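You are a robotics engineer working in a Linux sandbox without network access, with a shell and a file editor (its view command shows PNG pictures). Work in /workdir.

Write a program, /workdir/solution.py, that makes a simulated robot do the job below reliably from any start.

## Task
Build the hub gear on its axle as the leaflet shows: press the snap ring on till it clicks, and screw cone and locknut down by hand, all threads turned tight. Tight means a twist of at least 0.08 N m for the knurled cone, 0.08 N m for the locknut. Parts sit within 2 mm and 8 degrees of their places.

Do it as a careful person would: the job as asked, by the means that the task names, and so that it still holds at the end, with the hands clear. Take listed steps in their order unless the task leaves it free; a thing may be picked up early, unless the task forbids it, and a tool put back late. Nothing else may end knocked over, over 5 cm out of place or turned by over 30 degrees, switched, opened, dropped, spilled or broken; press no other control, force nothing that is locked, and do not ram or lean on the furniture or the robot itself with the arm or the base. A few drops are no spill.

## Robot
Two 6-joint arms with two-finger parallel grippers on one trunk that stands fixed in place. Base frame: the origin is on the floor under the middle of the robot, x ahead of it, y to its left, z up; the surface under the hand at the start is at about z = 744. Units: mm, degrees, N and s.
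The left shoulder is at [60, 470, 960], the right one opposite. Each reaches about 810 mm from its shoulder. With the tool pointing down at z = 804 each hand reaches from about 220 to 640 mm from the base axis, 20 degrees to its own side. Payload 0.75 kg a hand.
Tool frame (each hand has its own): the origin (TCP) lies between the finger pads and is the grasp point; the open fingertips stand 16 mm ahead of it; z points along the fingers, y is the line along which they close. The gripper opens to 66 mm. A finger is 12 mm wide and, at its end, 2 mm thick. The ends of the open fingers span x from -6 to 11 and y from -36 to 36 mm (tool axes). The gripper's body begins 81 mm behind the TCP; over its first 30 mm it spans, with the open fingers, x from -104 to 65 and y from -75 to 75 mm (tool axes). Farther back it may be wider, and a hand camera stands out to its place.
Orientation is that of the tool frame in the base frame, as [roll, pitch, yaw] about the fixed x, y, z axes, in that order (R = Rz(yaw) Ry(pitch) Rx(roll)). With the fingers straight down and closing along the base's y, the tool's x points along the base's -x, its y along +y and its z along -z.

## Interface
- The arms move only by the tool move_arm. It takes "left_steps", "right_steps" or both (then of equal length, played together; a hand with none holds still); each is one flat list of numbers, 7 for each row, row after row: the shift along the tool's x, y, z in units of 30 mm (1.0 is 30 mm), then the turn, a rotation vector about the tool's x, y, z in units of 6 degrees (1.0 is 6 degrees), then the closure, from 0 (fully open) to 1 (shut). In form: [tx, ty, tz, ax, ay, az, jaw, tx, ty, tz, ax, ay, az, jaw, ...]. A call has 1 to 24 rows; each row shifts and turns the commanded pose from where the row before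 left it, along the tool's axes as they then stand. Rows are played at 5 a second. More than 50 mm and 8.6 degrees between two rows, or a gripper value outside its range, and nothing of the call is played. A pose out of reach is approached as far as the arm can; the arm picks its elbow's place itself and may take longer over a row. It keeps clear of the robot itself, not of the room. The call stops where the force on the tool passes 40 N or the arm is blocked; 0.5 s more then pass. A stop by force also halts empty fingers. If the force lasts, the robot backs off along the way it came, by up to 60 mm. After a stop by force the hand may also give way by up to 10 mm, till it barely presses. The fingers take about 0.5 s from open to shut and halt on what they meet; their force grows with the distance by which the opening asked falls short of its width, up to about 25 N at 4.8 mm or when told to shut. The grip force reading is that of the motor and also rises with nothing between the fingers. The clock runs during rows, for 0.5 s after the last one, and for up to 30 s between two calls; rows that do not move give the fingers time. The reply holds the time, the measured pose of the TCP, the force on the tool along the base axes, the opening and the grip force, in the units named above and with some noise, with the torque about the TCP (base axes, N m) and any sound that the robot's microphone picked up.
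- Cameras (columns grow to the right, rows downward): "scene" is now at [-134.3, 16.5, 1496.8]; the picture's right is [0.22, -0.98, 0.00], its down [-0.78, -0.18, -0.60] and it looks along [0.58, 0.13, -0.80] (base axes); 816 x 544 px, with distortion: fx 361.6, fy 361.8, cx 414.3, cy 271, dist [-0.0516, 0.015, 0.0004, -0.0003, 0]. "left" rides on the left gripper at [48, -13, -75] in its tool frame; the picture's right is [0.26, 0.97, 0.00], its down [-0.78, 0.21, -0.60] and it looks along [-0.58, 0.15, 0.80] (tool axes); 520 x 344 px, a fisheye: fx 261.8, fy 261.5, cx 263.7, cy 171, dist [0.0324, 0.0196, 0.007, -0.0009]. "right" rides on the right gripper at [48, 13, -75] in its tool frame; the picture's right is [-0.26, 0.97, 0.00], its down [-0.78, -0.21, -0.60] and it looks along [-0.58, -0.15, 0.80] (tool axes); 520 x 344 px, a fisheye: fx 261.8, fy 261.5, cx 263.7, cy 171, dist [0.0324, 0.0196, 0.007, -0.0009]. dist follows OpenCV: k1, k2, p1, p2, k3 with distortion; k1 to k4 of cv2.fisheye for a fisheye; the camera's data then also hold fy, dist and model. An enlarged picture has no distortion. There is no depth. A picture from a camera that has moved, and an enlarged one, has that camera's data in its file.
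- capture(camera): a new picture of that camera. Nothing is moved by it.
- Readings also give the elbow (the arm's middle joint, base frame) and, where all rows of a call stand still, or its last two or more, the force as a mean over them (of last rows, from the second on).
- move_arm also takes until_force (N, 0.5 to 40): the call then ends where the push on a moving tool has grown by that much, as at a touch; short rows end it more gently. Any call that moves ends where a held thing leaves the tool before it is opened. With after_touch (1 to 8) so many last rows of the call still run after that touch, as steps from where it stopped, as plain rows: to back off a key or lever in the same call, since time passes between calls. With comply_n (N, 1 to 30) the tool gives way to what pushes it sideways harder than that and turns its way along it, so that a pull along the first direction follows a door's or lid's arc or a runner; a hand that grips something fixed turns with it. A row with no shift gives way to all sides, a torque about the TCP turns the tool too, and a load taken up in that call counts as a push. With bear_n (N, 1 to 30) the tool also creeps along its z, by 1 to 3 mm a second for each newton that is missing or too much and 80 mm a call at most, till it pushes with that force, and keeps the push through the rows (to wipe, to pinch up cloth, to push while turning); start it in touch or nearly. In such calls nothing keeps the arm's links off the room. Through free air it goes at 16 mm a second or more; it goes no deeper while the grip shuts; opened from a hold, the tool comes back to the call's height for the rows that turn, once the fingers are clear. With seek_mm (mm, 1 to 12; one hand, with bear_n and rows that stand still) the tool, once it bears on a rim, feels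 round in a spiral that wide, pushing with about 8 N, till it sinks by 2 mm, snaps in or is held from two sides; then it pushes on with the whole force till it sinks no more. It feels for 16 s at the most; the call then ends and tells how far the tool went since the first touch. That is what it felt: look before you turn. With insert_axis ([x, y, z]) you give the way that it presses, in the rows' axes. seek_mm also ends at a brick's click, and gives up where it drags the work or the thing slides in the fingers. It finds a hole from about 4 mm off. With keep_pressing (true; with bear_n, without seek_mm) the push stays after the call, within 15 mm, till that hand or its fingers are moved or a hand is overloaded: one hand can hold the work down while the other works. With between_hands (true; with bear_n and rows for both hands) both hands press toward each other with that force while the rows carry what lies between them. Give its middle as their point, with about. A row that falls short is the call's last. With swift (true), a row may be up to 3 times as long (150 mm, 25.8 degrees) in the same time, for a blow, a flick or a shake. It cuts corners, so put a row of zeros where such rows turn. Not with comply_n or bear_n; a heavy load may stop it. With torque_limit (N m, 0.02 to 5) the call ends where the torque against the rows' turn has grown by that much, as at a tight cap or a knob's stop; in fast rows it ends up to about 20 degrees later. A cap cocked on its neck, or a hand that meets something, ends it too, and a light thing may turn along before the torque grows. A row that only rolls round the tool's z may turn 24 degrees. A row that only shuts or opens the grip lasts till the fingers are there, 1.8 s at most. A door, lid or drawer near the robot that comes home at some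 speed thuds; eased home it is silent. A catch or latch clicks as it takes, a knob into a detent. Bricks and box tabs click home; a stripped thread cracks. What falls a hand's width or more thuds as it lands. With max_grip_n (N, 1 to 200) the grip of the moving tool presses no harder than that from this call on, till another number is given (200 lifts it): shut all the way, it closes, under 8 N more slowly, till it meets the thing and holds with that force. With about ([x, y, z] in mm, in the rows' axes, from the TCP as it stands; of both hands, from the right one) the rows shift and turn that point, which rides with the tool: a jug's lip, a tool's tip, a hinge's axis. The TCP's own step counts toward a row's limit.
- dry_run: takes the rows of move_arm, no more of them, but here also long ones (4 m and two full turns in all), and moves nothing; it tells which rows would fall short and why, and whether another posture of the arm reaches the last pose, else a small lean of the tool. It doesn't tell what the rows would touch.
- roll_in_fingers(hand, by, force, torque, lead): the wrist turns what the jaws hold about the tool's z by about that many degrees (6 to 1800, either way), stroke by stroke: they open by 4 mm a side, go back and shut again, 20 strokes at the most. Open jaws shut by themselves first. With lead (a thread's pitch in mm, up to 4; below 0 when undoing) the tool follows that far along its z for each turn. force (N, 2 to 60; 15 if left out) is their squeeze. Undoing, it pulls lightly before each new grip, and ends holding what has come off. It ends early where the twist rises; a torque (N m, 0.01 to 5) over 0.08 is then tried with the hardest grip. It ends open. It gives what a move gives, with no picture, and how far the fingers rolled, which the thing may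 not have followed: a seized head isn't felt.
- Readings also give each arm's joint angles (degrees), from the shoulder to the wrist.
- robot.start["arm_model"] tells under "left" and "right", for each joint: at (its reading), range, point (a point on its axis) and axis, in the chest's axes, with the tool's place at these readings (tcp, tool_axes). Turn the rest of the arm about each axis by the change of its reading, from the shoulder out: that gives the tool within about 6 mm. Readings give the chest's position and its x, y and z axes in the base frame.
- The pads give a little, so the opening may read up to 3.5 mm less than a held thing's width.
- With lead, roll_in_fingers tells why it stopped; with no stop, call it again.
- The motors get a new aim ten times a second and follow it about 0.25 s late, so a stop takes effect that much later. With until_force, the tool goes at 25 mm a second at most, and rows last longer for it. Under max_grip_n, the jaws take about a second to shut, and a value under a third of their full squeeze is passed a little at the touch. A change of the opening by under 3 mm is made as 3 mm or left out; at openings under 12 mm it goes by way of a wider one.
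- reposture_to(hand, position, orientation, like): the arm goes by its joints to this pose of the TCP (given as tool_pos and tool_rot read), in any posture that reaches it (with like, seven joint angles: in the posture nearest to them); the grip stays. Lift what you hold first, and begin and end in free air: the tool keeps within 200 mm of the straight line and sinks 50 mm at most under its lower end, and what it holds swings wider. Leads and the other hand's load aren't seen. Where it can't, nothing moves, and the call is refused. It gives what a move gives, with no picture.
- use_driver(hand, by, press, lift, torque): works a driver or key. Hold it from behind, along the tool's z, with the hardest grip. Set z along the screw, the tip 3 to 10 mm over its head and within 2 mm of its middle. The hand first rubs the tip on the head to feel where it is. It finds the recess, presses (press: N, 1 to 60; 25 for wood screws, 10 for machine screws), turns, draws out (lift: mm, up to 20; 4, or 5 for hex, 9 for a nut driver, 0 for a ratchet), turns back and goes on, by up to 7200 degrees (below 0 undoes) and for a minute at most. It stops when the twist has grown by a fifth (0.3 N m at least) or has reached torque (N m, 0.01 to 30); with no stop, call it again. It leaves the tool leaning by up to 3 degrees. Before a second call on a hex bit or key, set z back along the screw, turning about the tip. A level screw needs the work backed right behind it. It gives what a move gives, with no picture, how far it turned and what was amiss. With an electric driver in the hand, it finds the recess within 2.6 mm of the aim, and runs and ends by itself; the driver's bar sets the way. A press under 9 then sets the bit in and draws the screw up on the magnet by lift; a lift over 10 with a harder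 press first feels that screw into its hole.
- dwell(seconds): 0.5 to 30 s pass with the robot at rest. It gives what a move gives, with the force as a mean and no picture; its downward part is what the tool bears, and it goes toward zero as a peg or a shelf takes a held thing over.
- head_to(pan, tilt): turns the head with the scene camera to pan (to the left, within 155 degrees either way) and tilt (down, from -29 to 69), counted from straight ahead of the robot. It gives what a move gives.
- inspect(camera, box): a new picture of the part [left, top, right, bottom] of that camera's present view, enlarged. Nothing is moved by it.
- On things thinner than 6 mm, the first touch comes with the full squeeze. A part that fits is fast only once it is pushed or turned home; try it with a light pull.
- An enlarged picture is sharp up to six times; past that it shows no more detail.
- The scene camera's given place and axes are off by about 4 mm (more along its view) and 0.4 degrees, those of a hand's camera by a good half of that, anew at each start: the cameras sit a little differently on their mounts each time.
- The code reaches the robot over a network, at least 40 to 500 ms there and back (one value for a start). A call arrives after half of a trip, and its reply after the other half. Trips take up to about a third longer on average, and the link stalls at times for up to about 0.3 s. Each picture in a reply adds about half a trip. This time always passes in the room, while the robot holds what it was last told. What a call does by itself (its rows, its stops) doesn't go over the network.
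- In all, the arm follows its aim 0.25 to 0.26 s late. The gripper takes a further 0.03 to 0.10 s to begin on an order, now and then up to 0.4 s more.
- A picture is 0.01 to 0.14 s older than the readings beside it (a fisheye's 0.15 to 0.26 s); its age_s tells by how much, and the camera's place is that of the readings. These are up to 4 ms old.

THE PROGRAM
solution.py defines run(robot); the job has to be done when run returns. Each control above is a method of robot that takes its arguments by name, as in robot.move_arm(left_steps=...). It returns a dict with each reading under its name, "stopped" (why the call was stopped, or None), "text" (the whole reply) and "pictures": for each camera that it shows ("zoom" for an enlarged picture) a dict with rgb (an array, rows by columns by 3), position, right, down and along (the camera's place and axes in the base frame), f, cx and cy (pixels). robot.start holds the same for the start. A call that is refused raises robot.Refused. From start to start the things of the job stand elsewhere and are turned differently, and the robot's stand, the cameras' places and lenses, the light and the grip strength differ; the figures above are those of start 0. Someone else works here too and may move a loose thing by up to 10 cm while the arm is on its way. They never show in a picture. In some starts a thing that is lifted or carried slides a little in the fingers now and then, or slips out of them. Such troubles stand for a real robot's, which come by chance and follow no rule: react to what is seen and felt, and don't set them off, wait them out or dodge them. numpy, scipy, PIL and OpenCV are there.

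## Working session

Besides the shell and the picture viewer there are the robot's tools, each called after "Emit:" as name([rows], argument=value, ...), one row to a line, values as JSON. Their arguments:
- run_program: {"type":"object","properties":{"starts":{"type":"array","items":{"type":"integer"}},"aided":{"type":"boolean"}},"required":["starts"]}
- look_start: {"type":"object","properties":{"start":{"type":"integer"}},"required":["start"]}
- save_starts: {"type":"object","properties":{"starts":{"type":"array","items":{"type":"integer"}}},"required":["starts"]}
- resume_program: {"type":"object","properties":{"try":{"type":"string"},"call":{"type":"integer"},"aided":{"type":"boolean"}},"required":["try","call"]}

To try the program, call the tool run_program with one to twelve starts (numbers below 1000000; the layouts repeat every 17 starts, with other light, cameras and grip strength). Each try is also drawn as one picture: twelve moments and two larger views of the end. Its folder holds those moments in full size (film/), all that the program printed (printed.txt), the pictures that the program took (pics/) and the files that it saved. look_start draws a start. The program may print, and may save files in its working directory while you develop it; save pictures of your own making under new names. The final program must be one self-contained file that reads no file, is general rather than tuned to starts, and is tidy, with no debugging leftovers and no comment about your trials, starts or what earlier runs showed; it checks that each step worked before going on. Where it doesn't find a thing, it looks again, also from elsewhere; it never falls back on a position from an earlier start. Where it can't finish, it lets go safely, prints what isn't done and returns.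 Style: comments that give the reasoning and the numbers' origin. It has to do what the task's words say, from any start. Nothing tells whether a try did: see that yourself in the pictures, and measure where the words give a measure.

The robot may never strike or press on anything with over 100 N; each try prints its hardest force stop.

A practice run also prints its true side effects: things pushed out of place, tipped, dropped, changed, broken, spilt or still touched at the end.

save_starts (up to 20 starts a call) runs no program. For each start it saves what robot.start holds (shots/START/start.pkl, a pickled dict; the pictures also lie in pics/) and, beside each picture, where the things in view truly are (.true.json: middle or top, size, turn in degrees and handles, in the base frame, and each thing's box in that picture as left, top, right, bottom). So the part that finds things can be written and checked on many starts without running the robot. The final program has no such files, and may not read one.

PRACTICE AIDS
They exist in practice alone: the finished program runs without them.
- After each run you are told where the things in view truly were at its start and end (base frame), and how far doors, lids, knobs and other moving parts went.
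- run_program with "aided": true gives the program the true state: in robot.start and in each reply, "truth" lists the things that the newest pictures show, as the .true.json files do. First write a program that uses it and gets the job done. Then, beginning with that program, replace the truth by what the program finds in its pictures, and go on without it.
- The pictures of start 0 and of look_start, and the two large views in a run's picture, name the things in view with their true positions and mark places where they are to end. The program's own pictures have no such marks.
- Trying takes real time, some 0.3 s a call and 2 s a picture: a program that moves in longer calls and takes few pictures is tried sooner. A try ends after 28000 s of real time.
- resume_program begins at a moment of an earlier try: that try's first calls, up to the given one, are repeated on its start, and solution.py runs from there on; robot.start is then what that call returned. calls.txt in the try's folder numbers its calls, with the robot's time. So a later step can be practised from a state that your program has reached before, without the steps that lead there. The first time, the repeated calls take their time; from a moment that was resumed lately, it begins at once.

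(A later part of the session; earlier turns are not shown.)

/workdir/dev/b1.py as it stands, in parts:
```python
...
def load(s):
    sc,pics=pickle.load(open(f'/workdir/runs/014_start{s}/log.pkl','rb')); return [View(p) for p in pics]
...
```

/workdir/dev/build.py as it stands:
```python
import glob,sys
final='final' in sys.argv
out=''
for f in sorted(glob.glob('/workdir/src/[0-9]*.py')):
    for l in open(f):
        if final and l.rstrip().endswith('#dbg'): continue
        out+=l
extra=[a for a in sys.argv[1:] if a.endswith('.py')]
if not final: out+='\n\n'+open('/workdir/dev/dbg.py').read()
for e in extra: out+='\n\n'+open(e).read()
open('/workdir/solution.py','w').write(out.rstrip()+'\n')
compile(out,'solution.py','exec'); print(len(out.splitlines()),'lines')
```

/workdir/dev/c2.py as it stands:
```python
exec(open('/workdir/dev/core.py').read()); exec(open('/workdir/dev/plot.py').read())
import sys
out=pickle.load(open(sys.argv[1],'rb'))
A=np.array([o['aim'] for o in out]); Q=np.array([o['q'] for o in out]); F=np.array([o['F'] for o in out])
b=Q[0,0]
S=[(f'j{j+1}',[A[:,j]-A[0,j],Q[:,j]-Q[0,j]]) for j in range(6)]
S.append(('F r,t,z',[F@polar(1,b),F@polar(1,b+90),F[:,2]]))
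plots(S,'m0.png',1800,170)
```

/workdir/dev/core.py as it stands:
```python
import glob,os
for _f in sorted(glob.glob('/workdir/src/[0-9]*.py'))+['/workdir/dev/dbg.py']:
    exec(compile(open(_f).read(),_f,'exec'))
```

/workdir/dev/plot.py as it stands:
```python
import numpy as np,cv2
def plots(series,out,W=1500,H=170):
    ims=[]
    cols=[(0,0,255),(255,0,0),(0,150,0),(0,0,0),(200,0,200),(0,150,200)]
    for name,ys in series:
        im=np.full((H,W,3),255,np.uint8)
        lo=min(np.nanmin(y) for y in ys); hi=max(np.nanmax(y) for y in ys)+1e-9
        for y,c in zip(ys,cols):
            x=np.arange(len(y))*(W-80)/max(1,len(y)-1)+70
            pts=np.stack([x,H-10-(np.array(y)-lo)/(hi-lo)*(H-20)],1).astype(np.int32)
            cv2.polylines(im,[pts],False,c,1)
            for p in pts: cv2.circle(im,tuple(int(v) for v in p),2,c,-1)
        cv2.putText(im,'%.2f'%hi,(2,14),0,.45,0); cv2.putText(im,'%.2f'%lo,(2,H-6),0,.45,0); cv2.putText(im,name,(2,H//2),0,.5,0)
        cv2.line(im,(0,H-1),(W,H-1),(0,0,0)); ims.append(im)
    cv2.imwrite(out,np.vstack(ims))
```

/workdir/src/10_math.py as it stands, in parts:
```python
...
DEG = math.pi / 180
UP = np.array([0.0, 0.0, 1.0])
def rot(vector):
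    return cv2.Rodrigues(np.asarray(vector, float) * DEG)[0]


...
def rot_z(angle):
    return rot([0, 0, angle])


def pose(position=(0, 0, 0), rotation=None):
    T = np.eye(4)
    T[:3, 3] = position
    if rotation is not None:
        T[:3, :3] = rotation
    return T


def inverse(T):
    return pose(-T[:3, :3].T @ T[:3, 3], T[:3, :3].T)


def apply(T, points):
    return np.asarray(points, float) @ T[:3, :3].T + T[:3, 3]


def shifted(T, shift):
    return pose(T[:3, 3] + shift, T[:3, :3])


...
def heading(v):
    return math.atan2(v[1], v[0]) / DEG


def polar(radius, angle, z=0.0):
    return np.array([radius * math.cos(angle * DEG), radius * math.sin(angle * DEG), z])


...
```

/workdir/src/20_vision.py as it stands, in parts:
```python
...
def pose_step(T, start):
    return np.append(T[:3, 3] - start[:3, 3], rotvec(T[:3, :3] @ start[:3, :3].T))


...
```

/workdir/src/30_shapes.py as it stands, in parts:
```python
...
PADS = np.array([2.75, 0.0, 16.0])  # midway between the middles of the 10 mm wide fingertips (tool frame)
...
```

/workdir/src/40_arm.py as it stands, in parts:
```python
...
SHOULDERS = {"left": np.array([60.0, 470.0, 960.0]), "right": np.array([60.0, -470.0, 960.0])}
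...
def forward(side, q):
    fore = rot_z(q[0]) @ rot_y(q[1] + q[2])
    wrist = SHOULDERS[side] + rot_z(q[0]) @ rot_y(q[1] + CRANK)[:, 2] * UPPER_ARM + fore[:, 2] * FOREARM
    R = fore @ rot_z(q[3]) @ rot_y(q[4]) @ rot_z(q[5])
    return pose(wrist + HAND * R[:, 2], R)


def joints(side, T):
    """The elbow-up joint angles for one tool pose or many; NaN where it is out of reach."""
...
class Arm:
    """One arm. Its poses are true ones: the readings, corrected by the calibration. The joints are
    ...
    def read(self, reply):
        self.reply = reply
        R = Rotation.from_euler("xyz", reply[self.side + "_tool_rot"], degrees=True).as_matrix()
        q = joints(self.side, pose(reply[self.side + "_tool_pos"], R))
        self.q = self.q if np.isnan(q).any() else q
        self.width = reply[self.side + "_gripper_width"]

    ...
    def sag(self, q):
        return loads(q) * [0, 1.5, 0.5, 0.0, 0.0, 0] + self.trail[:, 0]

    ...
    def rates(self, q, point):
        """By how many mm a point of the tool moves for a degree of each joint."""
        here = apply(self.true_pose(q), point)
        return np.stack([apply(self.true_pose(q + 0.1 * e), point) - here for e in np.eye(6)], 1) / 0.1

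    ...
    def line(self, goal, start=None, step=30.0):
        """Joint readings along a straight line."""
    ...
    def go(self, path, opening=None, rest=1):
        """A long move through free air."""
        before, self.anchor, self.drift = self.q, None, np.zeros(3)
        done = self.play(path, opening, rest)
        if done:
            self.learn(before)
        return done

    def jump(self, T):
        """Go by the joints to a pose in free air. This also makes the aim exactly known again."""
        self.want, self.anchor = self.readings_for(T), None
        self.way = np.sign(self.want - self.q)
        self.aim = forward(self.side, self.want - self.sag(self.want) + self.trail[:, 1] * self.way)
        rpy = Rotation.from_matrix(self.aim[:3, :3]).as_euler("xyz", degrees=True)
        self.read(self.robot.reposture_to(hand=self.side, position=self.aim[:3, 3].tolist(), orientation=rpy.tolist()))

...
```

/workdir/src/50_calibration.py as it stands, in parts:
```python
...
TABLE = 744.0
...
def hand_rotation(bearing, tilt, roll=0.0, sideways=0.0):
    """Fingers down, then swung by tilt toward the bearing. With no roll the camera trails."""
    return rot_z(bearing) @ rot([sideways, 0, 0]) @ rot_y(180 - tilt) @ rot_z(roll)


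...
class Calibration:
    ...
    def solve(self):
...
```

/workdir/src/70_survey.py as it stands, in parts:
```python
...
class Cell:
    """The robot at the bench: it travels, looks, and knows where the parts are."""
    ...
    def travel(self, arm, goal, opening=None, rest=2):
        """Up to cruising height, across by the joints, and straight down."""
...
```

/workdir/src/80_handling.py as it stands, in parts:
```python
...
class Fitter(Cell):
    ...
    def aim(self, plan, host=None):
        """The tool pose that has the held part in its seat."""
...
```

View /workdir/m0.png

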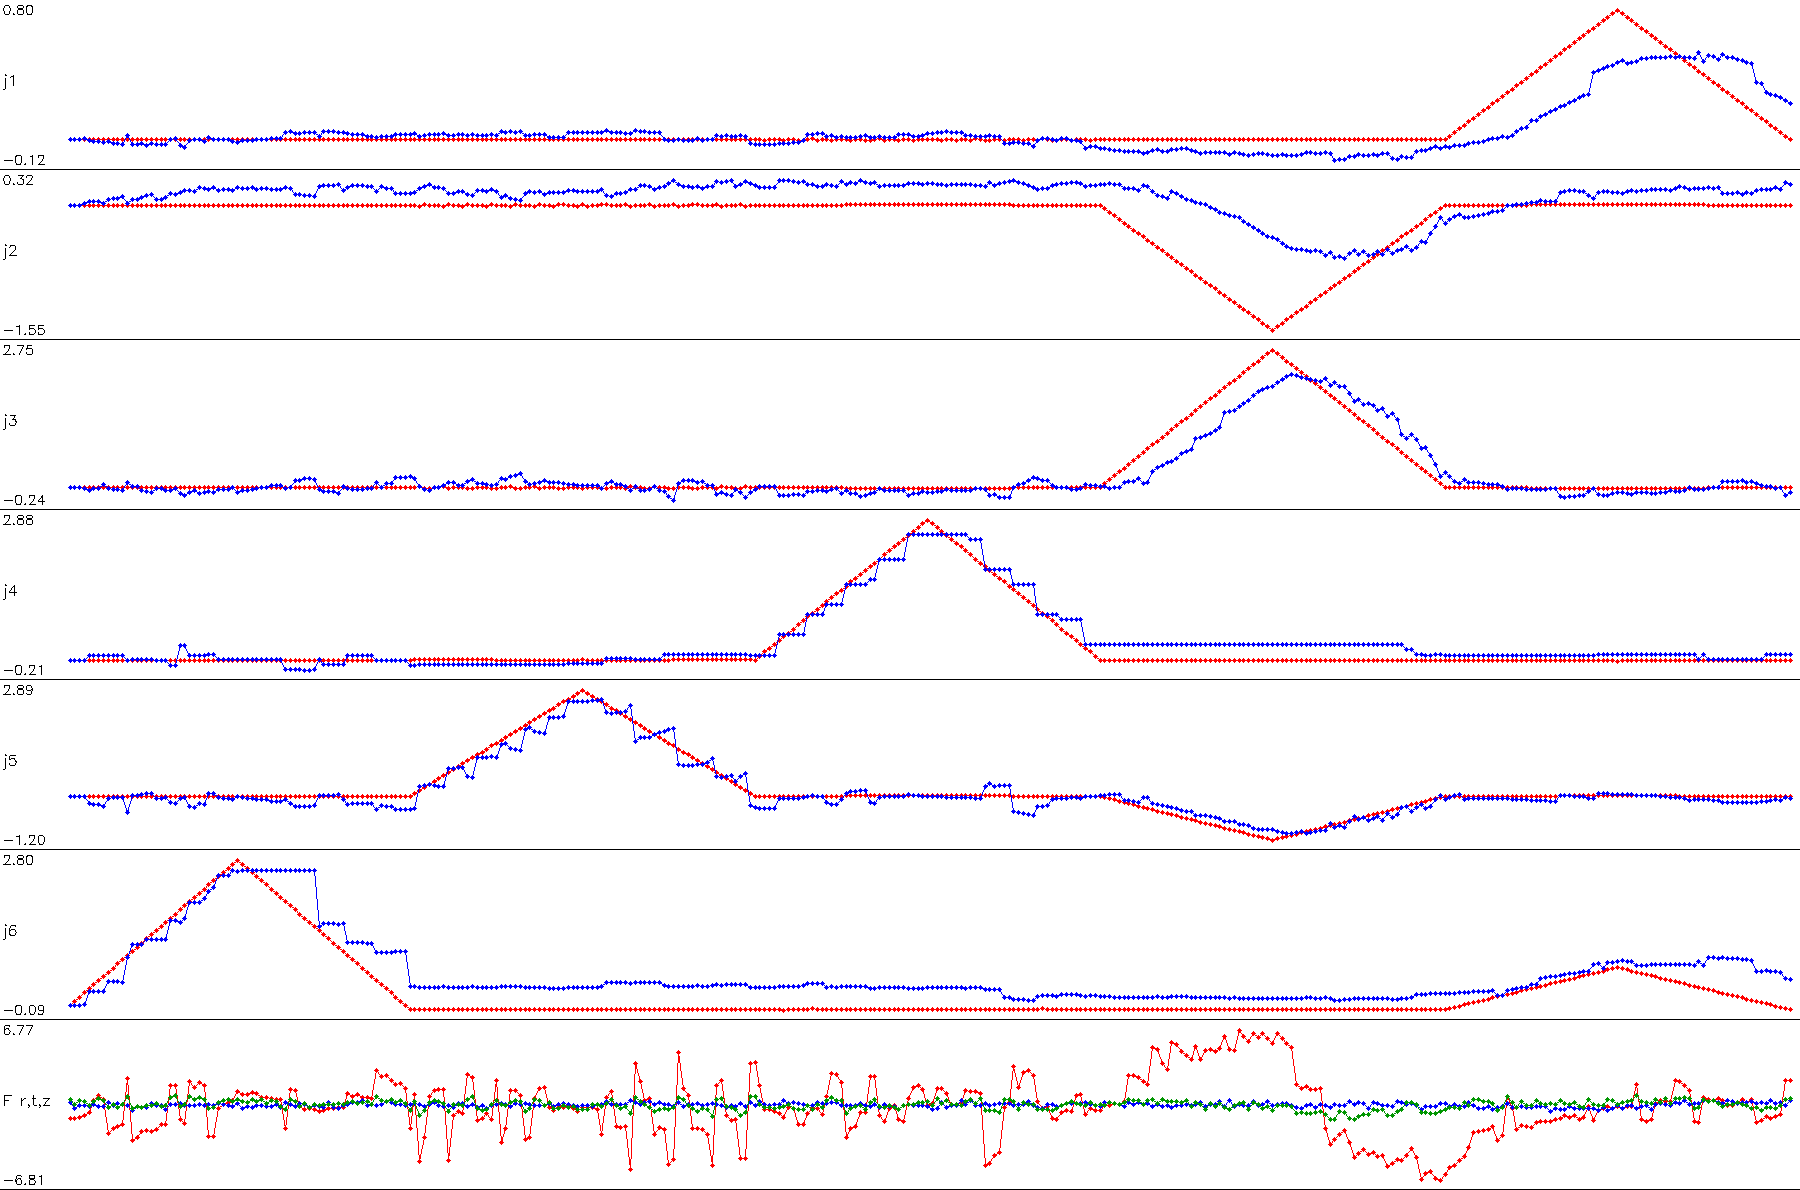

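```bash
cd /workdir; cat > dev/c3.py <<'EOF'
exec(open('/workdir/dev/core.py').read()); exec(open('/workdir/dev/plot.py').read())
import sys
out=pickle.load(open('runs/020_start0/log.pkl','rb'))
A=np.array([o['aim'] for o in out]); Q=np.array([o['q'] for o in out]); F=np.array([o['F'] for o in out])
TS=[forward('left',a) for a in A]
def orth(M):
    u,_,vt=np.linalg.svd(M); return u@vt
def rnd(v,s): return np.round(v/s)*s
reps={'rotvec':lambda R,s:Rotation.from_rotvec(rnd(Rotation.from_matrix(R).as_rotvec(),s)).as_matrix(),
 'quat':lambda R,s:Rotation.from_quat(rnd(Rotation.from_matrix(R).as_quat(),s)).as_matrix(),
 'mat':lambda R,s:orth(rnd(R,s)),
 'rpy':lambda R,s:Rotation.from_euler('xyz',rnd(Rotation.from_matrix(R).as_euler('xyz'),s)).as_matrix()}
Fr=F@polar(1,Q[0,0])
for n,f in reps.items():
    for s in (0.002,0.005,0.01,0.02,DEG,DEG/2):
        J=np.array([joints('left',pose(T[:3,3],f(T[:3,:3],s))) for T in TS])
        d=(J-A)[:216]; m=(Q-A)[:216]
        print(n,round(s,4),[round(float(np.corrcoef(np.diff(d[:,j]),np.diff(m[:,j]))[0,1]),2) for j in (3,4,5)],round(float(np.corrcoef(np.diff(d[:,2]),np.diff(Fr[:216]))[0,1]),2))
for i in range(0,72): print(i,Rotation.from_matrix(TS[i][:3,:3]).as_rotvec()/DEG,(Q-A)[i],Q[i,3:]-Q[0,3:],round(Fr[i],1))
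EOF
python3 dev/c3.py 2>&1 | grep -v -i warn
```

```text
rotvec 0.002 [-0.04, 0.0, 0.01] -0.0
rotvec 0.005 [0.15, -0.06, -0.03] -0.11
rotvec 0.01 [-0.13, 0.01, 0.04] -0.04
rotvec 0.02 [0.04, -0.03, -0.03] 0.0
rotvec 0.0175 [0.01, -0.02, 0.03] 0.03
rotvec 0.0087 [-0.12, -0.08, -0.02] -0.06
quat 0.002 [0.01, 0.04, -0.09] 0.02
quat 0.005 [0.03, -0.12, 0.08] -0.07
quat 0.01 [-0.05, 0.1, -0.1] 0.05
quat 0.02 [0.11, 0.24, 0.05] 0.25
quat 0.0175 [0.01, -0.06, -0.06] -0.08
quat 0.0087 [-0.09, -0.07, -0.04] -0.01
mat 0.002 [0.01, -0.08, 0.06] -0.04
mat 0.005 [-0.03, 0.14, 0.08] 0.18
mat 0.01 [0.06, -0.02, -0.06] -0.07
mat 0.02 [-0.08, 0.03, -0.08] 0.05
mat 0.0175 [-0.0, -0.14, -0.07] -0.06
mat 0.0087 [0.11, -0.04, 0.07] 0.04
rpy 0.002 [-0.09, -0.03, -0.05] 0.06
rpy 0.005 [0.19, 0.17, 0.02] 0.19
rpy 0.01 [-0.12, -0.05, -0.01] -0.01
rpy 0.02 [-0.05, 0.1, -0.07] 0.09
rpy 0.0175 [-0.12, -0.14, 0.25] -0.09
rpy 0.0087 [0.05, -0.09, -0.09] -0.03
0 [ 77.71 160.95  -1.05] [ 0.01  0.81  0.47 -0.04  0.15 -0.23] [0. 0. 0.] -1.3
1 [ 77.82 160.89  -1.04] [ 0.01  0.81  0.47 -0.04  0.15 -0.31] [0. 0. 0.] -1.3
2 [ 77.94 160.84  -1.04] [ 0.01  0.82  0.48 -0.04  0.13 -0.39] [-0.   -0.02  0.  ] -1.1
3 [ 78.05 160.78  -1.04] [ 0.02  0.83  0.46 -0.04  0.14 -0.46] [-0.   -0.01  0.01] -1.0
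4 [ 78.16 160.73  -1.04] [ 0.01  0.86  0.42  0.06 -0.05 -0.27] [ 0.1  -0.2   0.27] -0.7
5 [ 78.27 160.67  -1.04] [-0.    0.86  0.45  0.06 -0.08 -0.36] [ 0.1  -0.23  0.26] 0.4
6 [ 78.38 160.62  -1.04] [-0.    0.86  0.46  0.06 -0.09 -0.44] [ 0.1  -0.24  0.26] 0.8
7 [ 78.5  160.56  -1.04] [-0.01  0.84  0.53  0.06 -0.13 -0.52] [ 0.1  -0.28  0.26] 0.5
8 [ 78.61 160.51  -1.03] [-0.    0.88  0.46  0.06  0.09 -0.4 ] [ 0.1  -0.06  0.46] -2.6
9 [ 78.72 160.45  -1.03] [-0.01  0.9   0.43  0.06  0.1  -0.49] [ 0.1  -0.05  0.46] -2.2
10 [ 78.83 160.4   -1.03] [-0.01  0.9   0.43  0.06  0.1  -0.57] [ 0.1  -0.05  0.46] -2.0
11 [ 78.94 160.34  -1.03] [-0.02  0.92  0.41  0.06  0.1  -0.66] [ 0.1  -0.05  0.45] -1.8
12 [ 79.05 160.29  -1.03] [ 0.04  0.84  0.58 -0.05 -0.29 -0.25] [-0.01 -0.44  0.93] 2.4
13 [ 79.17 160.23  -1.03] [-0.02  0.89  0.49 -0.04  0.16 -0.09] [0.   0.01 1.17] -3.2
14 [ 79.28 160.18  -1.03] [-0.02  0.89  0.49 -0.04  0.16 -0.17] [0.   0.01 1.17] -2.9
15 [ 79.39 160.12  -1.02] [-0.02  0.92  0.43 -0.04  0.19 -0.25] [0.   0.04 1.17] -2.5
16 [ 79.5  160.06  -1.02] [-0.02  0.93  0.4  -0.04  0.21 -0.24] [0.   0.06 1.27] -2.3
17 [ 79.61 160.01  -1.02] [-0.01  0.95  0.37 -0.04  0.22 -0.31] [0.   0.07 1.28] -2.4
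18 [ 79.72 159.95  -1.02] [-0.02  0.88  0.47 -0.04  0.09 -0.4 ] [ 0.   -0.06  1.27] -2.2
19 [ 79.84 159.9   -1.02] [-0.02  0.88  0.47 -0.04  0.09 -0.48] [ 0.   -0.06  1.27] -1.8
20 [ 79.95 159.84  -1.02] [-0.02  0.91  0.41 -0.04  0.11 -0.55] [ 0.   -0.04  1.27] -1.8
21 [ 80.06 159.78  -1.02] [ 0.01  0.96  0.41 -0.15 -0.03 -0.28] [-0.11 -0.18  1.63] 1.7
22 [ 80.17 159.73  -1.01] [ 0.02  0.94  0.45 -0.15 -0.06 -0.35] [-0.11 -0.21  1.63] 1.8
23 [ 80.28 159.67  -1.01] [-0.03  0.98  0.36  0.27  0.09 -0.48] [ 0.31 -0.06  1.59] -1.4
24 [ 80.39 159.61  -1.01] [-0.04  0.99  0.33  0.27  0.11 -0.46] [ 0.31 -0.04  1.68] -1.7
25 [ 80.5  159.56  -1.01] [ 0.    1.    0.38  0.05 -0.14 -0.25] [ 0.1  -0.29  1.97] 2.1
26 [ 80.61 159.5   -1.01] [ 0.01  0.98  0.42  0.05 -0.17 -0.33] [ 0.1  -0.32  1.98] 1.6
27 [ 80.73 159.44  -1.01] [ 0.01  1.03  0.35  0.06 -0.05 -0.41] [ 0.1  -0.2   1.98] 2.0
28 [ 80.84 159.39  -1.01] [-0.    1.03  0.39  0.06 -0.08 -0.4 ] [ 0.1  -0.23  2.07] 1.7
29 [ 80.95 159.33  -1.  ] [ 0.02  1.02  0.41  0.07  0.21 -0.36] [0.11 0.06 2.19] -2.9
30 [ 81.06 159.27  -1.  ] [ 0.01  1.03  0.38  0.07  0.22 -0.35] [0.11 0.07 2.28] -2.9
31 [ 81.17 159.22  -1.  ] [ 0.01  1.    0.43 -0.04  0.1  -0.21] [ 0.   -0.05  2.5 ] -0.3
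32 [ 81.28 159.16  -1.  ] [ 0.01  1.01  0.44 -0.04  0.09 -0.29] [ 0.   -0.06  2.5 ] 0.1
33 [ 81.39 159.1   -1.  ] [ 0.01  1.01  0.44 -0.04  0.09 -0.37] [ 0.   -0.06  2.5 ] 0.2
34 [ 81.5  159.05  -1.  ] [ 0.    1.    0.48 -0.04  0.06 -0.36] [ 0.   -0.09  2.59] 0.4
35 [ 81.61 158.99  -1.  ] [-0.01  1.03  0.37 -0.04  0.13 -0.44] [ 0.   -0.02  2.58] 1.2
36 [ 81.5  159.05  -1.  ] [ 0.    1.02  0.41 -0.04  0.1  -0.35] [ 0.   -0.05  2.59] 0.9
37 [ 81.39 159.1   -1.  ] [ 0.    1.03  0.42 -0.04  0.09 -0.27] [ 0.   -0.06  2.59] 0.9
38 [ 81.28 159.16  -1.  ] [ 0.    1.03  0.43 -0.04  0.07 -0.19] [ 0.   -0.08  2.59] 1.1
39 [ 81.17 159.22  -1.  ] [ 0.01  1.02  0.46 -0.04  0.06 -0.11] [ 0.   -0.09  2.6 ] 1.0
40 [ 81.06 159.27  -1.  ] [ 0.01  1.02  0.47 -0.04  0.04 -0.03] [ 0.   -0.11  2.6 ] 0.7
41 [ 80.95 159.33  -1.  ] [ 0.01  1.02  0.47 -0.04  0.04  0.05] [ 0.   -0.11  2.6 ] 0.6
42 [ 80.84 159.39  -1.01] [ 0.02  1.01  0.51 -0.04  0.01  0.14] [ 0.   -0.14  2.61] 0.6
43 [ 80.73 159.44  -1.01] [ 0.02  1.01  0.51 -0.04  0.01  0.22] [ 0.   -0.14  2.61] 0.5
44 [ 80.61 159.5   -1.01] [ 0.02  1.01  0.51 -0.04  0.01  0.3 ] [ 0.   -0.14  2.61] 0.5
45 [ 80.5  159.56  -1.01] [ 0.06  1.04  0.46 -0.24  0.05  0.37] [-0.2  -0.1   2.59] -2.2
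46 [ 80.39 159.61  -1.01] [ 0.06  1.03  0.49 -0.25 -0.06  0.45] [-0.21 -0.22  2.6 ] 1.3
47 [ 80.28 159.67  -1.01] [ 0.05  0.95  0.62 -0.25 -0.12  0.52] [-0.21 -0.27  2.59] 1.3
48 [ 80.17 159.73  -1.01] [ 0.05  0.95  0.62 -0.25 -0.12  0.6 ] [-0.21 -0.27  2.59] -0.1
49 [ 80.06 159.78  -1.02] [ 0.06  0.93  0.65 -0.25 -0.14  0.69] [-0.21 -0.29  2.6 ] -0.4
50 [ 79.95 159.84  -1.02] [ 0.06  0.93  0.65 -0.25 -0.14  0.77] [-0.21 -0.29  2.6 ] -0.3
51 [ 79.84 159.9   -1.02] [ 0.06  0.93  0.64 -0.25 -0.12  0.85] [-0.21 -0.27  2.6 ] -0.4
52 [ 79.72 159.95  -1.02] [ 0.03  1.05  0.43 -0.04  0.16 -0.15] [0.01 0.01 1.52] -0.6
53 [ 79.61 160.01  -1.02] [ 0.06  1.06  0.4  -0.14  0.18 -0.01] [-0.1   0.03  1.57] -0.5
54 [ 79.5  160.06  -1.02] [ 0.06  1.06  0.4  -0.14  0.18  0.07] [-0.1   0.03  1.57] -0.3
55 [ 79.39 160.12  -1.02] [ 0.06  1.06  0.4  -0.14  0.18  0.15] [-0.1   0.03  1.57] -0.4
56 [ 79.28 160.18  -1.03] [ 0.05  1.08  0.36 -0.14  0.21  0.22] [-0.1   0.05  1.57] -0.3
57 [ 79.17 160.23  -1.03] [ 0.06  1.    0.49 -0.14  0.05  0.3 ] [-0.1  -0.1   1.57] -0.2
58 [ 79.05 160.29  -1.03] [ 0.05  1.04  0.46  0.06 -0.07  0.03] [ 0.1  -0.22  1.22] 1.0
59 [ 78.94 160.34  -1.03] [ 0.04  1.06  0.43  0.06 -0.05  0.1 ] [ 0.1  -0.2   1.21] 0.8
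60 [ 78.83 160.4   -1.03] [ 0.04  1.06  0.43  0.06 -0.05  0.18] [ 0.1  -0.2   1.21] 0.9
61 [ 78.72 160.45  -1.03] [ 0.04  1.06  0.43  0.06 -0.05  0.26] [ 0.1  -0.2   1.21] 0.6
62 [ 78.61 160.51  -1.03] [ 0.03  1.04  0.46  0.06 -0.06  0.33] [ 0.1  -0.21  1.2 ] 0.7
63 [ 78.5  160.56  -1.04] [ 0.03  1.04  0.46  0.06 -0.06  0.41] [ 0.1  -0.21  1.2 ] 0.5
64 [ 78.38 160.62  -1.04] [ 0.03  0.98  0.58 -0.04 -0.23  0.31] [-0.   -0.38  1.02] 3.1
65 [ 78.27 160.67  -1.04] [ 0.03  1.05  0.49 -0.04 -0.1   0.4 ] [-0.   -0.25  1.02] 2.6
66 [ 78.16 160.73  -1.04] [ 0.03  1.02  0.55 -0.04 -0.14  0.47] [-0.   -0.29  1.02] 2.6
67 [ 78.05 160.78  -1.04] [ 0.03  1.02  0.55 -0.04 -0.14  0.55] [-0.   -0.29  1.02] 2.2
68 [ 77.94 160.84  -1.04] [ 0.04  0.96  0.68 -0.04 -0.2   0.65] [-0.   -0.35  1.03] 1.8
69 [ 77.82 160.89  -1.04] [ 0.04  0.96  0.68 -0.04 -0.2   0.73] [-0.   -0.35  1.03] 1.9
70 [ 77.71 160.95  -1.05] [ 0.04  0.96  0.68 -0.04 -0.2   0.81] [-0.   -0.35  1.03] 1.5
71 [ 77.6  161.    -1.05] [ 0.04  0.96  0.69 -0.15 -0.21  0.21] [-0.1  -0.36  0.36] -2.1
```

```bash
cd /workdir; cat > dev/x7.py <<'EOF'
def run(robot):
    L,R=[Arm(robot,s) for s in ('left','right')]
    R.jump(R.rest_pose)
    out=[]
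    def note(tag):
        r=L.reply
        out.append(dict(tag=tag,aim=joints('left',L.aim),q=L.q,F=r.get('left_mean force') or r['left_ft_force'],f=r['left_ft_force'],M=r['left_torque'],j=r['left_joint angles'],text=r['text']))
    def mv(goals,tag,rest=4):
        rows=[]
        for goal in goals:
            step=pose_step(inverse(L.aim)@goal,np.eye(4)); s,t=step[:3].round(1),step[3:].round(2)
            L.aim=L.aim@pose(s,rot(t)); rows+=[*(s/30),*(t/6),0]
        L.read(robot.move_arm(left_steps=[float(v) for v in rows+[0]*7*rest])); note(tag)
    def rp(T,tag):
        L.aim=T
        L.read(robot.reposture_to(hand='left',position=T[:3,3].tolist(),orientation=Rotation.from_matrix(T[:3,:3]).as_euler('xyz',degrees=True).tolist())); note(tag)
    T=pose([383,70,900],hand_rotation(heading(np.array([383,70,900])-SHOULDERS['left']),0))
    L.jump(T); robot.dwell(seconds=30); A=L.aim.copy(); q=joints('left',A)
    tri=lambda n:list(range(1,n+1))+list(range(n-1,-1,-1))
    for k in tri(24): rp(forward('left',q+[0,0,0,0,0.08*k,0]),'pitch')
    for k in tri(24): rp(forward('left',q+[0,0,0,0.08*k,0,0]),'roll')
    for k in tri(24): rp(A@pose([0.3*k,0,0]),'x')
    Z=pose(rotation=rot_z(4))
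    for k in tri(24): G=forward('left',q+[0,0,0,0,0.08*k,0]); mv([G@Z,G],'pitch')
    for k in tri(24): G=forward('left',q+[0,0,0,0.08*k,0,0]); mv([G@Z,G],'roll')
    for k in range(24): mv([A@Z,A],'same')
    for k in range(24): mv([A@pose([0,0,-1.5]),A],'same')
    pickle.dump(out,open('log.pkl','wb')); print(out[5]['text'])
EOF
python3 dev/build.py dev/x7.py
```

```text
1623 lines
```

Emit:
run_program(starts=[0])

```text
start 0: the program ran to its end; ended at 402 s after 291 calls; force stops 0; side effects: none; picture: runs/021_start0/film.png
truly, at the start (base frame, mm): ball cage middle [253.0, 239.0, 747.0], turned -91.0 degrees; ball cage middle [238.0, 179.0, 747.0], turned -112.0 degrees; planet carrier middle [360.0, 188.0, 753.0], turned -90.0 degrees; planet pin middle [277.0, -48.0, 754.0], turned -105.0 degrees; planet gear middle [222.0, 102.0, 753.0], turned -90.0 degrees; planet pin middle [360.0, -78.0, 754.0], turned -37.0 degrees; planet gear middle [238.0, 68.0, 749.0], turned -84.0 degrees; planet pin middle [361.0, 133.0, 754.0], turned 157.0 degrees; planet gear middle [236.0, -52.0, 749.0], turned -104.0 degrees; gear ring middle [452.0, 230.0, 755.0], turned -98.0 degrees; pawl middle [327.0, 36.0, 750.0], turned 143.0 degrees; pawl middle [331.0, -78.0, 750.0], turned -73.0 degrees; bronze clutch middle [286.0, 95.0, 752.0], turned -105.0 degrees; ball ring middle [477.0, 79.0, 753.0], turned -89.0 degrees; sprocket driver middle [369.0, -22.0, 755.0], turned -86.0 degrees; dust ring middle [442.0, -95.0, 753.0], turned -90.0 degrees
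truly, at the end (base frame, mm): ball cage middle [253.0, 239.0, 747.0], turned -91.0 degrees; ball cage middle [238.0, 179.0, 747.0], turned -112.0 degrees; planet carrier middle [360.0, 188.0, 753.0], turned -90.0 degrees; planet pin middle [277.0, -48.0, 754.0], turned -105.0 degrees; planet gear middle [222.0, 102.0, 753.0], turned -90.0 degrees; planet pin middle [360.0, -78.0, 754.0], turned -37.0 degrees; planet gear middle [238.0, 68.0, 749.0], turned -84.0 degrees; planet pin middle [361.0, 133.0, 754.0], turned 157.0 degrees; planet gear middle [236.0, -52.0, 749.0], turned -104.0 degrees; gear ring middle [452.0, 230.0, 755.0], turned -98.0 degrees; pawl middle [327.0, 36.0, 750.0], turned 143.0 degrees; pawl middle [331.0, -78.0, 750.0], turned -73.0 degrees; bronze clutch middle [286.0, 95.0, 752.0], turned -105.0 degrees; ball ring middle [477.0, 79.0, 753.0], turned -89.0 degrees; sprocket driver middle [369.0, -22.0, 755.0], turned -86.0 degrees; dust ring middle [442.0, -95.0, 753.0], turned -90.0 degrees
time_s: 38.9
left_tool_pos: [382.1, 67.9, 899.0]
left_tool_rot: [-179.9, 0.0, 128.7]
left_ft_force: [0.0, -1.0, 0.6]
left_torque: [-0.06, -0.05, -0.06]
left_gripper_width: 66.0
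left_finger_force: 0.0
left_joint angles: [51.3, 35.7, 0.0, 67.7, 0.1, 76.6, -0.1]
left_elbow: [199.9, 296.0, 1169.1]
right_tool_pos: [298.1, -432.8, 1011.3]
right_tool_rot: [179.9, 0.2, 179.8]
right_ft_force: [1.0, -0.2, 0.5]
right_torque: [-0.04, -0.01, -0.01]
right_gripper_width: 66.0
right_finger_force: 0.1
right_joint angles: [8.8, -21.6, 0.0, 121.2, 0.0, 80.3, 8.9]
right_elbow: [5.0, -478.0, 1260.9]
chest position: [0.1, 0.0, 960.0]
chest axes: [[1.0, 0.0, 0.0], [0.0, 1.0, 0.0], [0.0, 0.0, 1.0]]
head pan, tilt: [12.8, 53.3]
```

```bash
cd /workdir; python3 dev/c2.py runs/021_start0/log.pkl
```

```text
(no output)
```

View /workdir/m0.png

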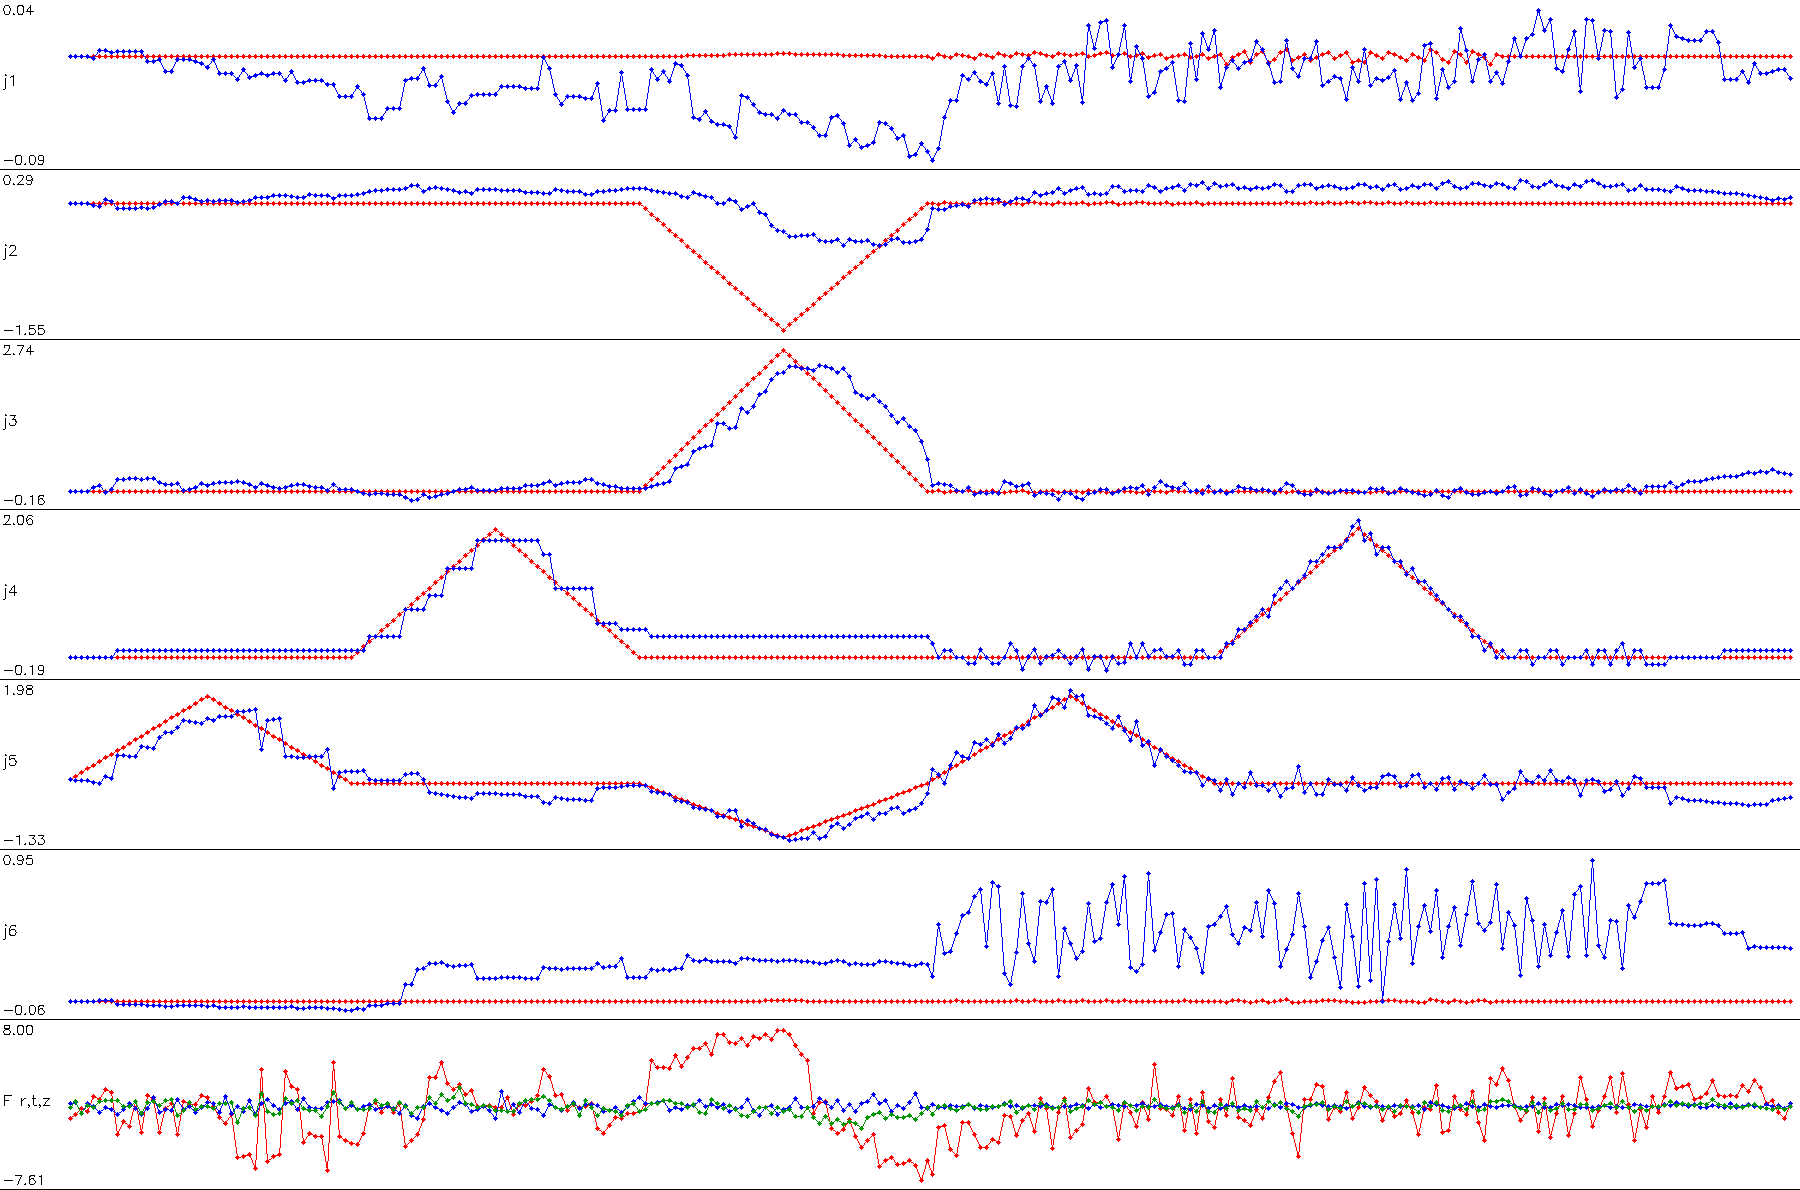

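```bash
cd /workdir
cat > dev/x7.py <<'EOF'
def send(a,motors,twist):
    G=forward(a.side,motors); rows=[]
    for goal in ([a.aim@pose(rotation=rot_z(twist))] if twist else [])+[G]:
        step=pose_step(inverse(a.aim)@goal,np.eye(4)); s,t=step[:3].round(1),step[3:].round(2)
        a.aim=a.aim@pose(s,rot(t)); rows+=[*(s/30),*(t/6),0]
    a.read(a.robot.move_arm(**{a.side+'_steps':[float(v) for v in rows]}))
def run(robot):
    arms=[Arm(robot,s) for s in ('left','right')]
    for a in arms: a.jump(a.rest_pose)
    job=Cell.__new__(Cell); out=[]
    for a in arms:
        b=heading(np.array([383,0,744.])-SHOULDERS[a.side]); sg=1 if a.side=='left' else -1
        for r,t,roll,h,db in ((400,0,0,80,25),(480,8,40,140,0),(570,0,-60,150,0),(590,0,0,80,25),(640,20,0,80,0),(700,35,0,80,0))[::1]:
            P=SHOULDERS[a.side]+polar(r,b+sg*db); P[2]=TABLE+h+30
            T=pose(P,hand_rotation(b+sg*db,t,roll)); target=apply(T,PADS); ax=np.array([polar(1,b+sg*db),polar(1,b+sg*db+90),UP])
            job.travel(a,shifted(T,12*UP))
            off=-a.sag(a.q)[3:5]
            for cycle in range(4):
                rec=[]
                def step(z,twist,back=0):
                    global _
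                    here=apply(a.tool,PADS); way=target+z*UP-here; way[2]=min(way[2],0)
                    ch=np.linalg.solve(a.rates(a.q,PADS)[:,[1,3,4]],way)
                    m[1]+=ch[0]+back; m[3:5]=a.q[3:5]+ch[1:]+off
                    send(a,m,twist); note('s',z)
                def note(tag,z):
                    e=ax@(apply(a.tool,PADS)-target); rec.append((tag,z,*e,*(m-a.q),*a.q))
                m=a.q-a.sag(a.q); m[1]+=a.trail[1,1]*0.8
                n=0
                while n<14:
                    e=ax@(apply(a.tool,PADS)-target)
                    if n>2 and e[2]<2.4 and abs(e[0])<0.3 and abs(e[1])<0.2: break
                    step(max(1.5,0.45*e[2]) if e[2]>2.4 else 9,2.5); n+=1
                    off=off+(m[3:5]-a.q[3:5]-off)*max(0.25,1/(n+1+3*cycle))
                R=a.rates(a.q,PADS)
                for k in range(3):
                    if cycle%2==0:
                        m=joints(a.side,shifted(forward(a.side,m),-1.5*UP))
                    else:
                        d=1.5/-(R[2,1]-R[2,4]); ex=0.15*(k==0); m[1]+=d+ex; m[2]-=ex; m[4]-=d
                    G=forward(a.side,m); G[:3,:3]=a.aim[:3,:3]; m=joints(a.side,G)
                    send(a,m,0); note('d',0)
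                out.append(dict(side=a.side,r=r,t=t,cycle=cycle,rec=rec))
                a.want=a.q; a.go(a.line(shifted(T,12*UP),step=8),rest=1)
        print(a.trail.T); job.travel(a,a.rest_pose)
    pickle.dump(out,open('log.pkl','wb'))
EOF
python3 dev/build.py dev/x7.py
cat > dev/c4.py <<'EOF'
exec(open('/workdir/dev/core.py').read())
import sys
out=pickle.load(open(sys.argv[1],'rb'))
for o in out:
    R=o['rec']; s=np.array([r[2:] for r in R if r[0]=='s']); d=np.array([r[2:] for r in R if r[0]=='d'])
    f=lambda v:' '.join('%5.1f'%x for x in v)
    print(o['side'][0],o['r'],'%2d'%o['t'],o['cycle'],'n%2d'%len(s),'sd',f(s[1:,:2].std(0)),'| hover',f(s[-1,:3]),'| r',f(d[:,0]),'| t',f(d[:,1]),'| z',f(d[:,2]),'| z appr',f(s[:6,2]))
EOF
```

```text
1641 lines
```

Emit:
run_program(starts=[0])

```text
start 0: the program ran to its end; ended at 682 s after 656 calls; force stops 0; side effects: none; picture: runs/022_start0/film.png
truly, at the start (base frame, mm): ball cage middle [253.0, 239.0, 747.0], turned -91.0 degrees; ball cage middle [238.0, 179.0, 747.0], turned -112.0 degrees; planet carrier middle [360.0, 188.0, 753.0], turned -90.0 degrees; planet pin middle [277.0, -48.0, 754.0], turned -105.0 degrees; planet gear middle [222.0, 102.0, 753.0], turned -90.0 degrees; planet pin middle [360.0, -78.0, 754.0], turned -37.0 degrees; planet gear middle [238.0, 68.0, 749.0], turned -84.0 degrees; planet pin middle [361.0, 133.0, 754.0], turned 157.0 degrees; planet gear middle [236.0, -52.0, 749.0], turned -104.0 degrees; gear ring middle [452.0, 230.0, 755.0], turned -98.0 degrees; pawl middle [327.0, 36.0, 750.0], turned 143.0 degrees; pawl middle [331.0, -78.0, 750.0], turned -73.0 degrees; bronze clutch middle [286.0, 95.0, 752.0], turned -105.0 degrees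; ball ring middle [477.0, 79.0, 753.0], turned -89.0 degrees; sprocket driver middle [369.0, -22.0, 755.0], turned -86.0 degrees; dust ring middle [442.0, -95.0, 753.0], turned -90.0 degrees
truly, at the end (base frame, mm): ball cage middle [253.0, 239.0, 747.0], turned -91.0 degrees; ball cage middle [238.0, 179.0, 747.0], turned -112.0 degrees; planet carrier middle [360.0, 188.0, 753.0], turned -90.0 degrees; planet pin middle [277.0, -48.0, 754.0], turned -105.0 degrees; planet gear middle [222.0, 102.0, 753.0], turned -90.0 degrees; planet pin middle [360.0, -78.0, 754.0], turned -37.0 degrees; planet gear middle [238.0, 68.0, 749.0], turned -84.0 degrees; planet pin middle [361.0, 133.0, 754.0], turned 157.0 degrees; planet gear middle [236.0, -52.0, 749.0], turned -104.0 degrees; gear ring middle [452.0, 230.0, 755.0], turned -98.0 degrees; pawl middle [327.0, 36.0, 750.0], turned 143.0 degrees; pawl middle [331.0, -78.0, 750.0], turned -73.0 degrees; bronze clutch middle [286.0, 95.0, 752.0], turned -105.0 degrees; ball ring middle [477.0, 79.0, 753.0], turned -89.0 degrees; sprocket driver middle [369.0, -22.0, 755.0], turned -86.0 degrees; dust ring middle [442.0, -95.0, 753.0], turned -90.0 degrees
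[[ 0.    0.08  0.03  0.15  0.16 -0.09]
 [ 0.2   0.77  0.17 -0.02  0.01  0.15]]
[[-0.16 -0.02 -0.03  0.18 -0.2   0.29]
 [ 0.24  0.86  0.55  0.1  -0.17  0.35]]
```

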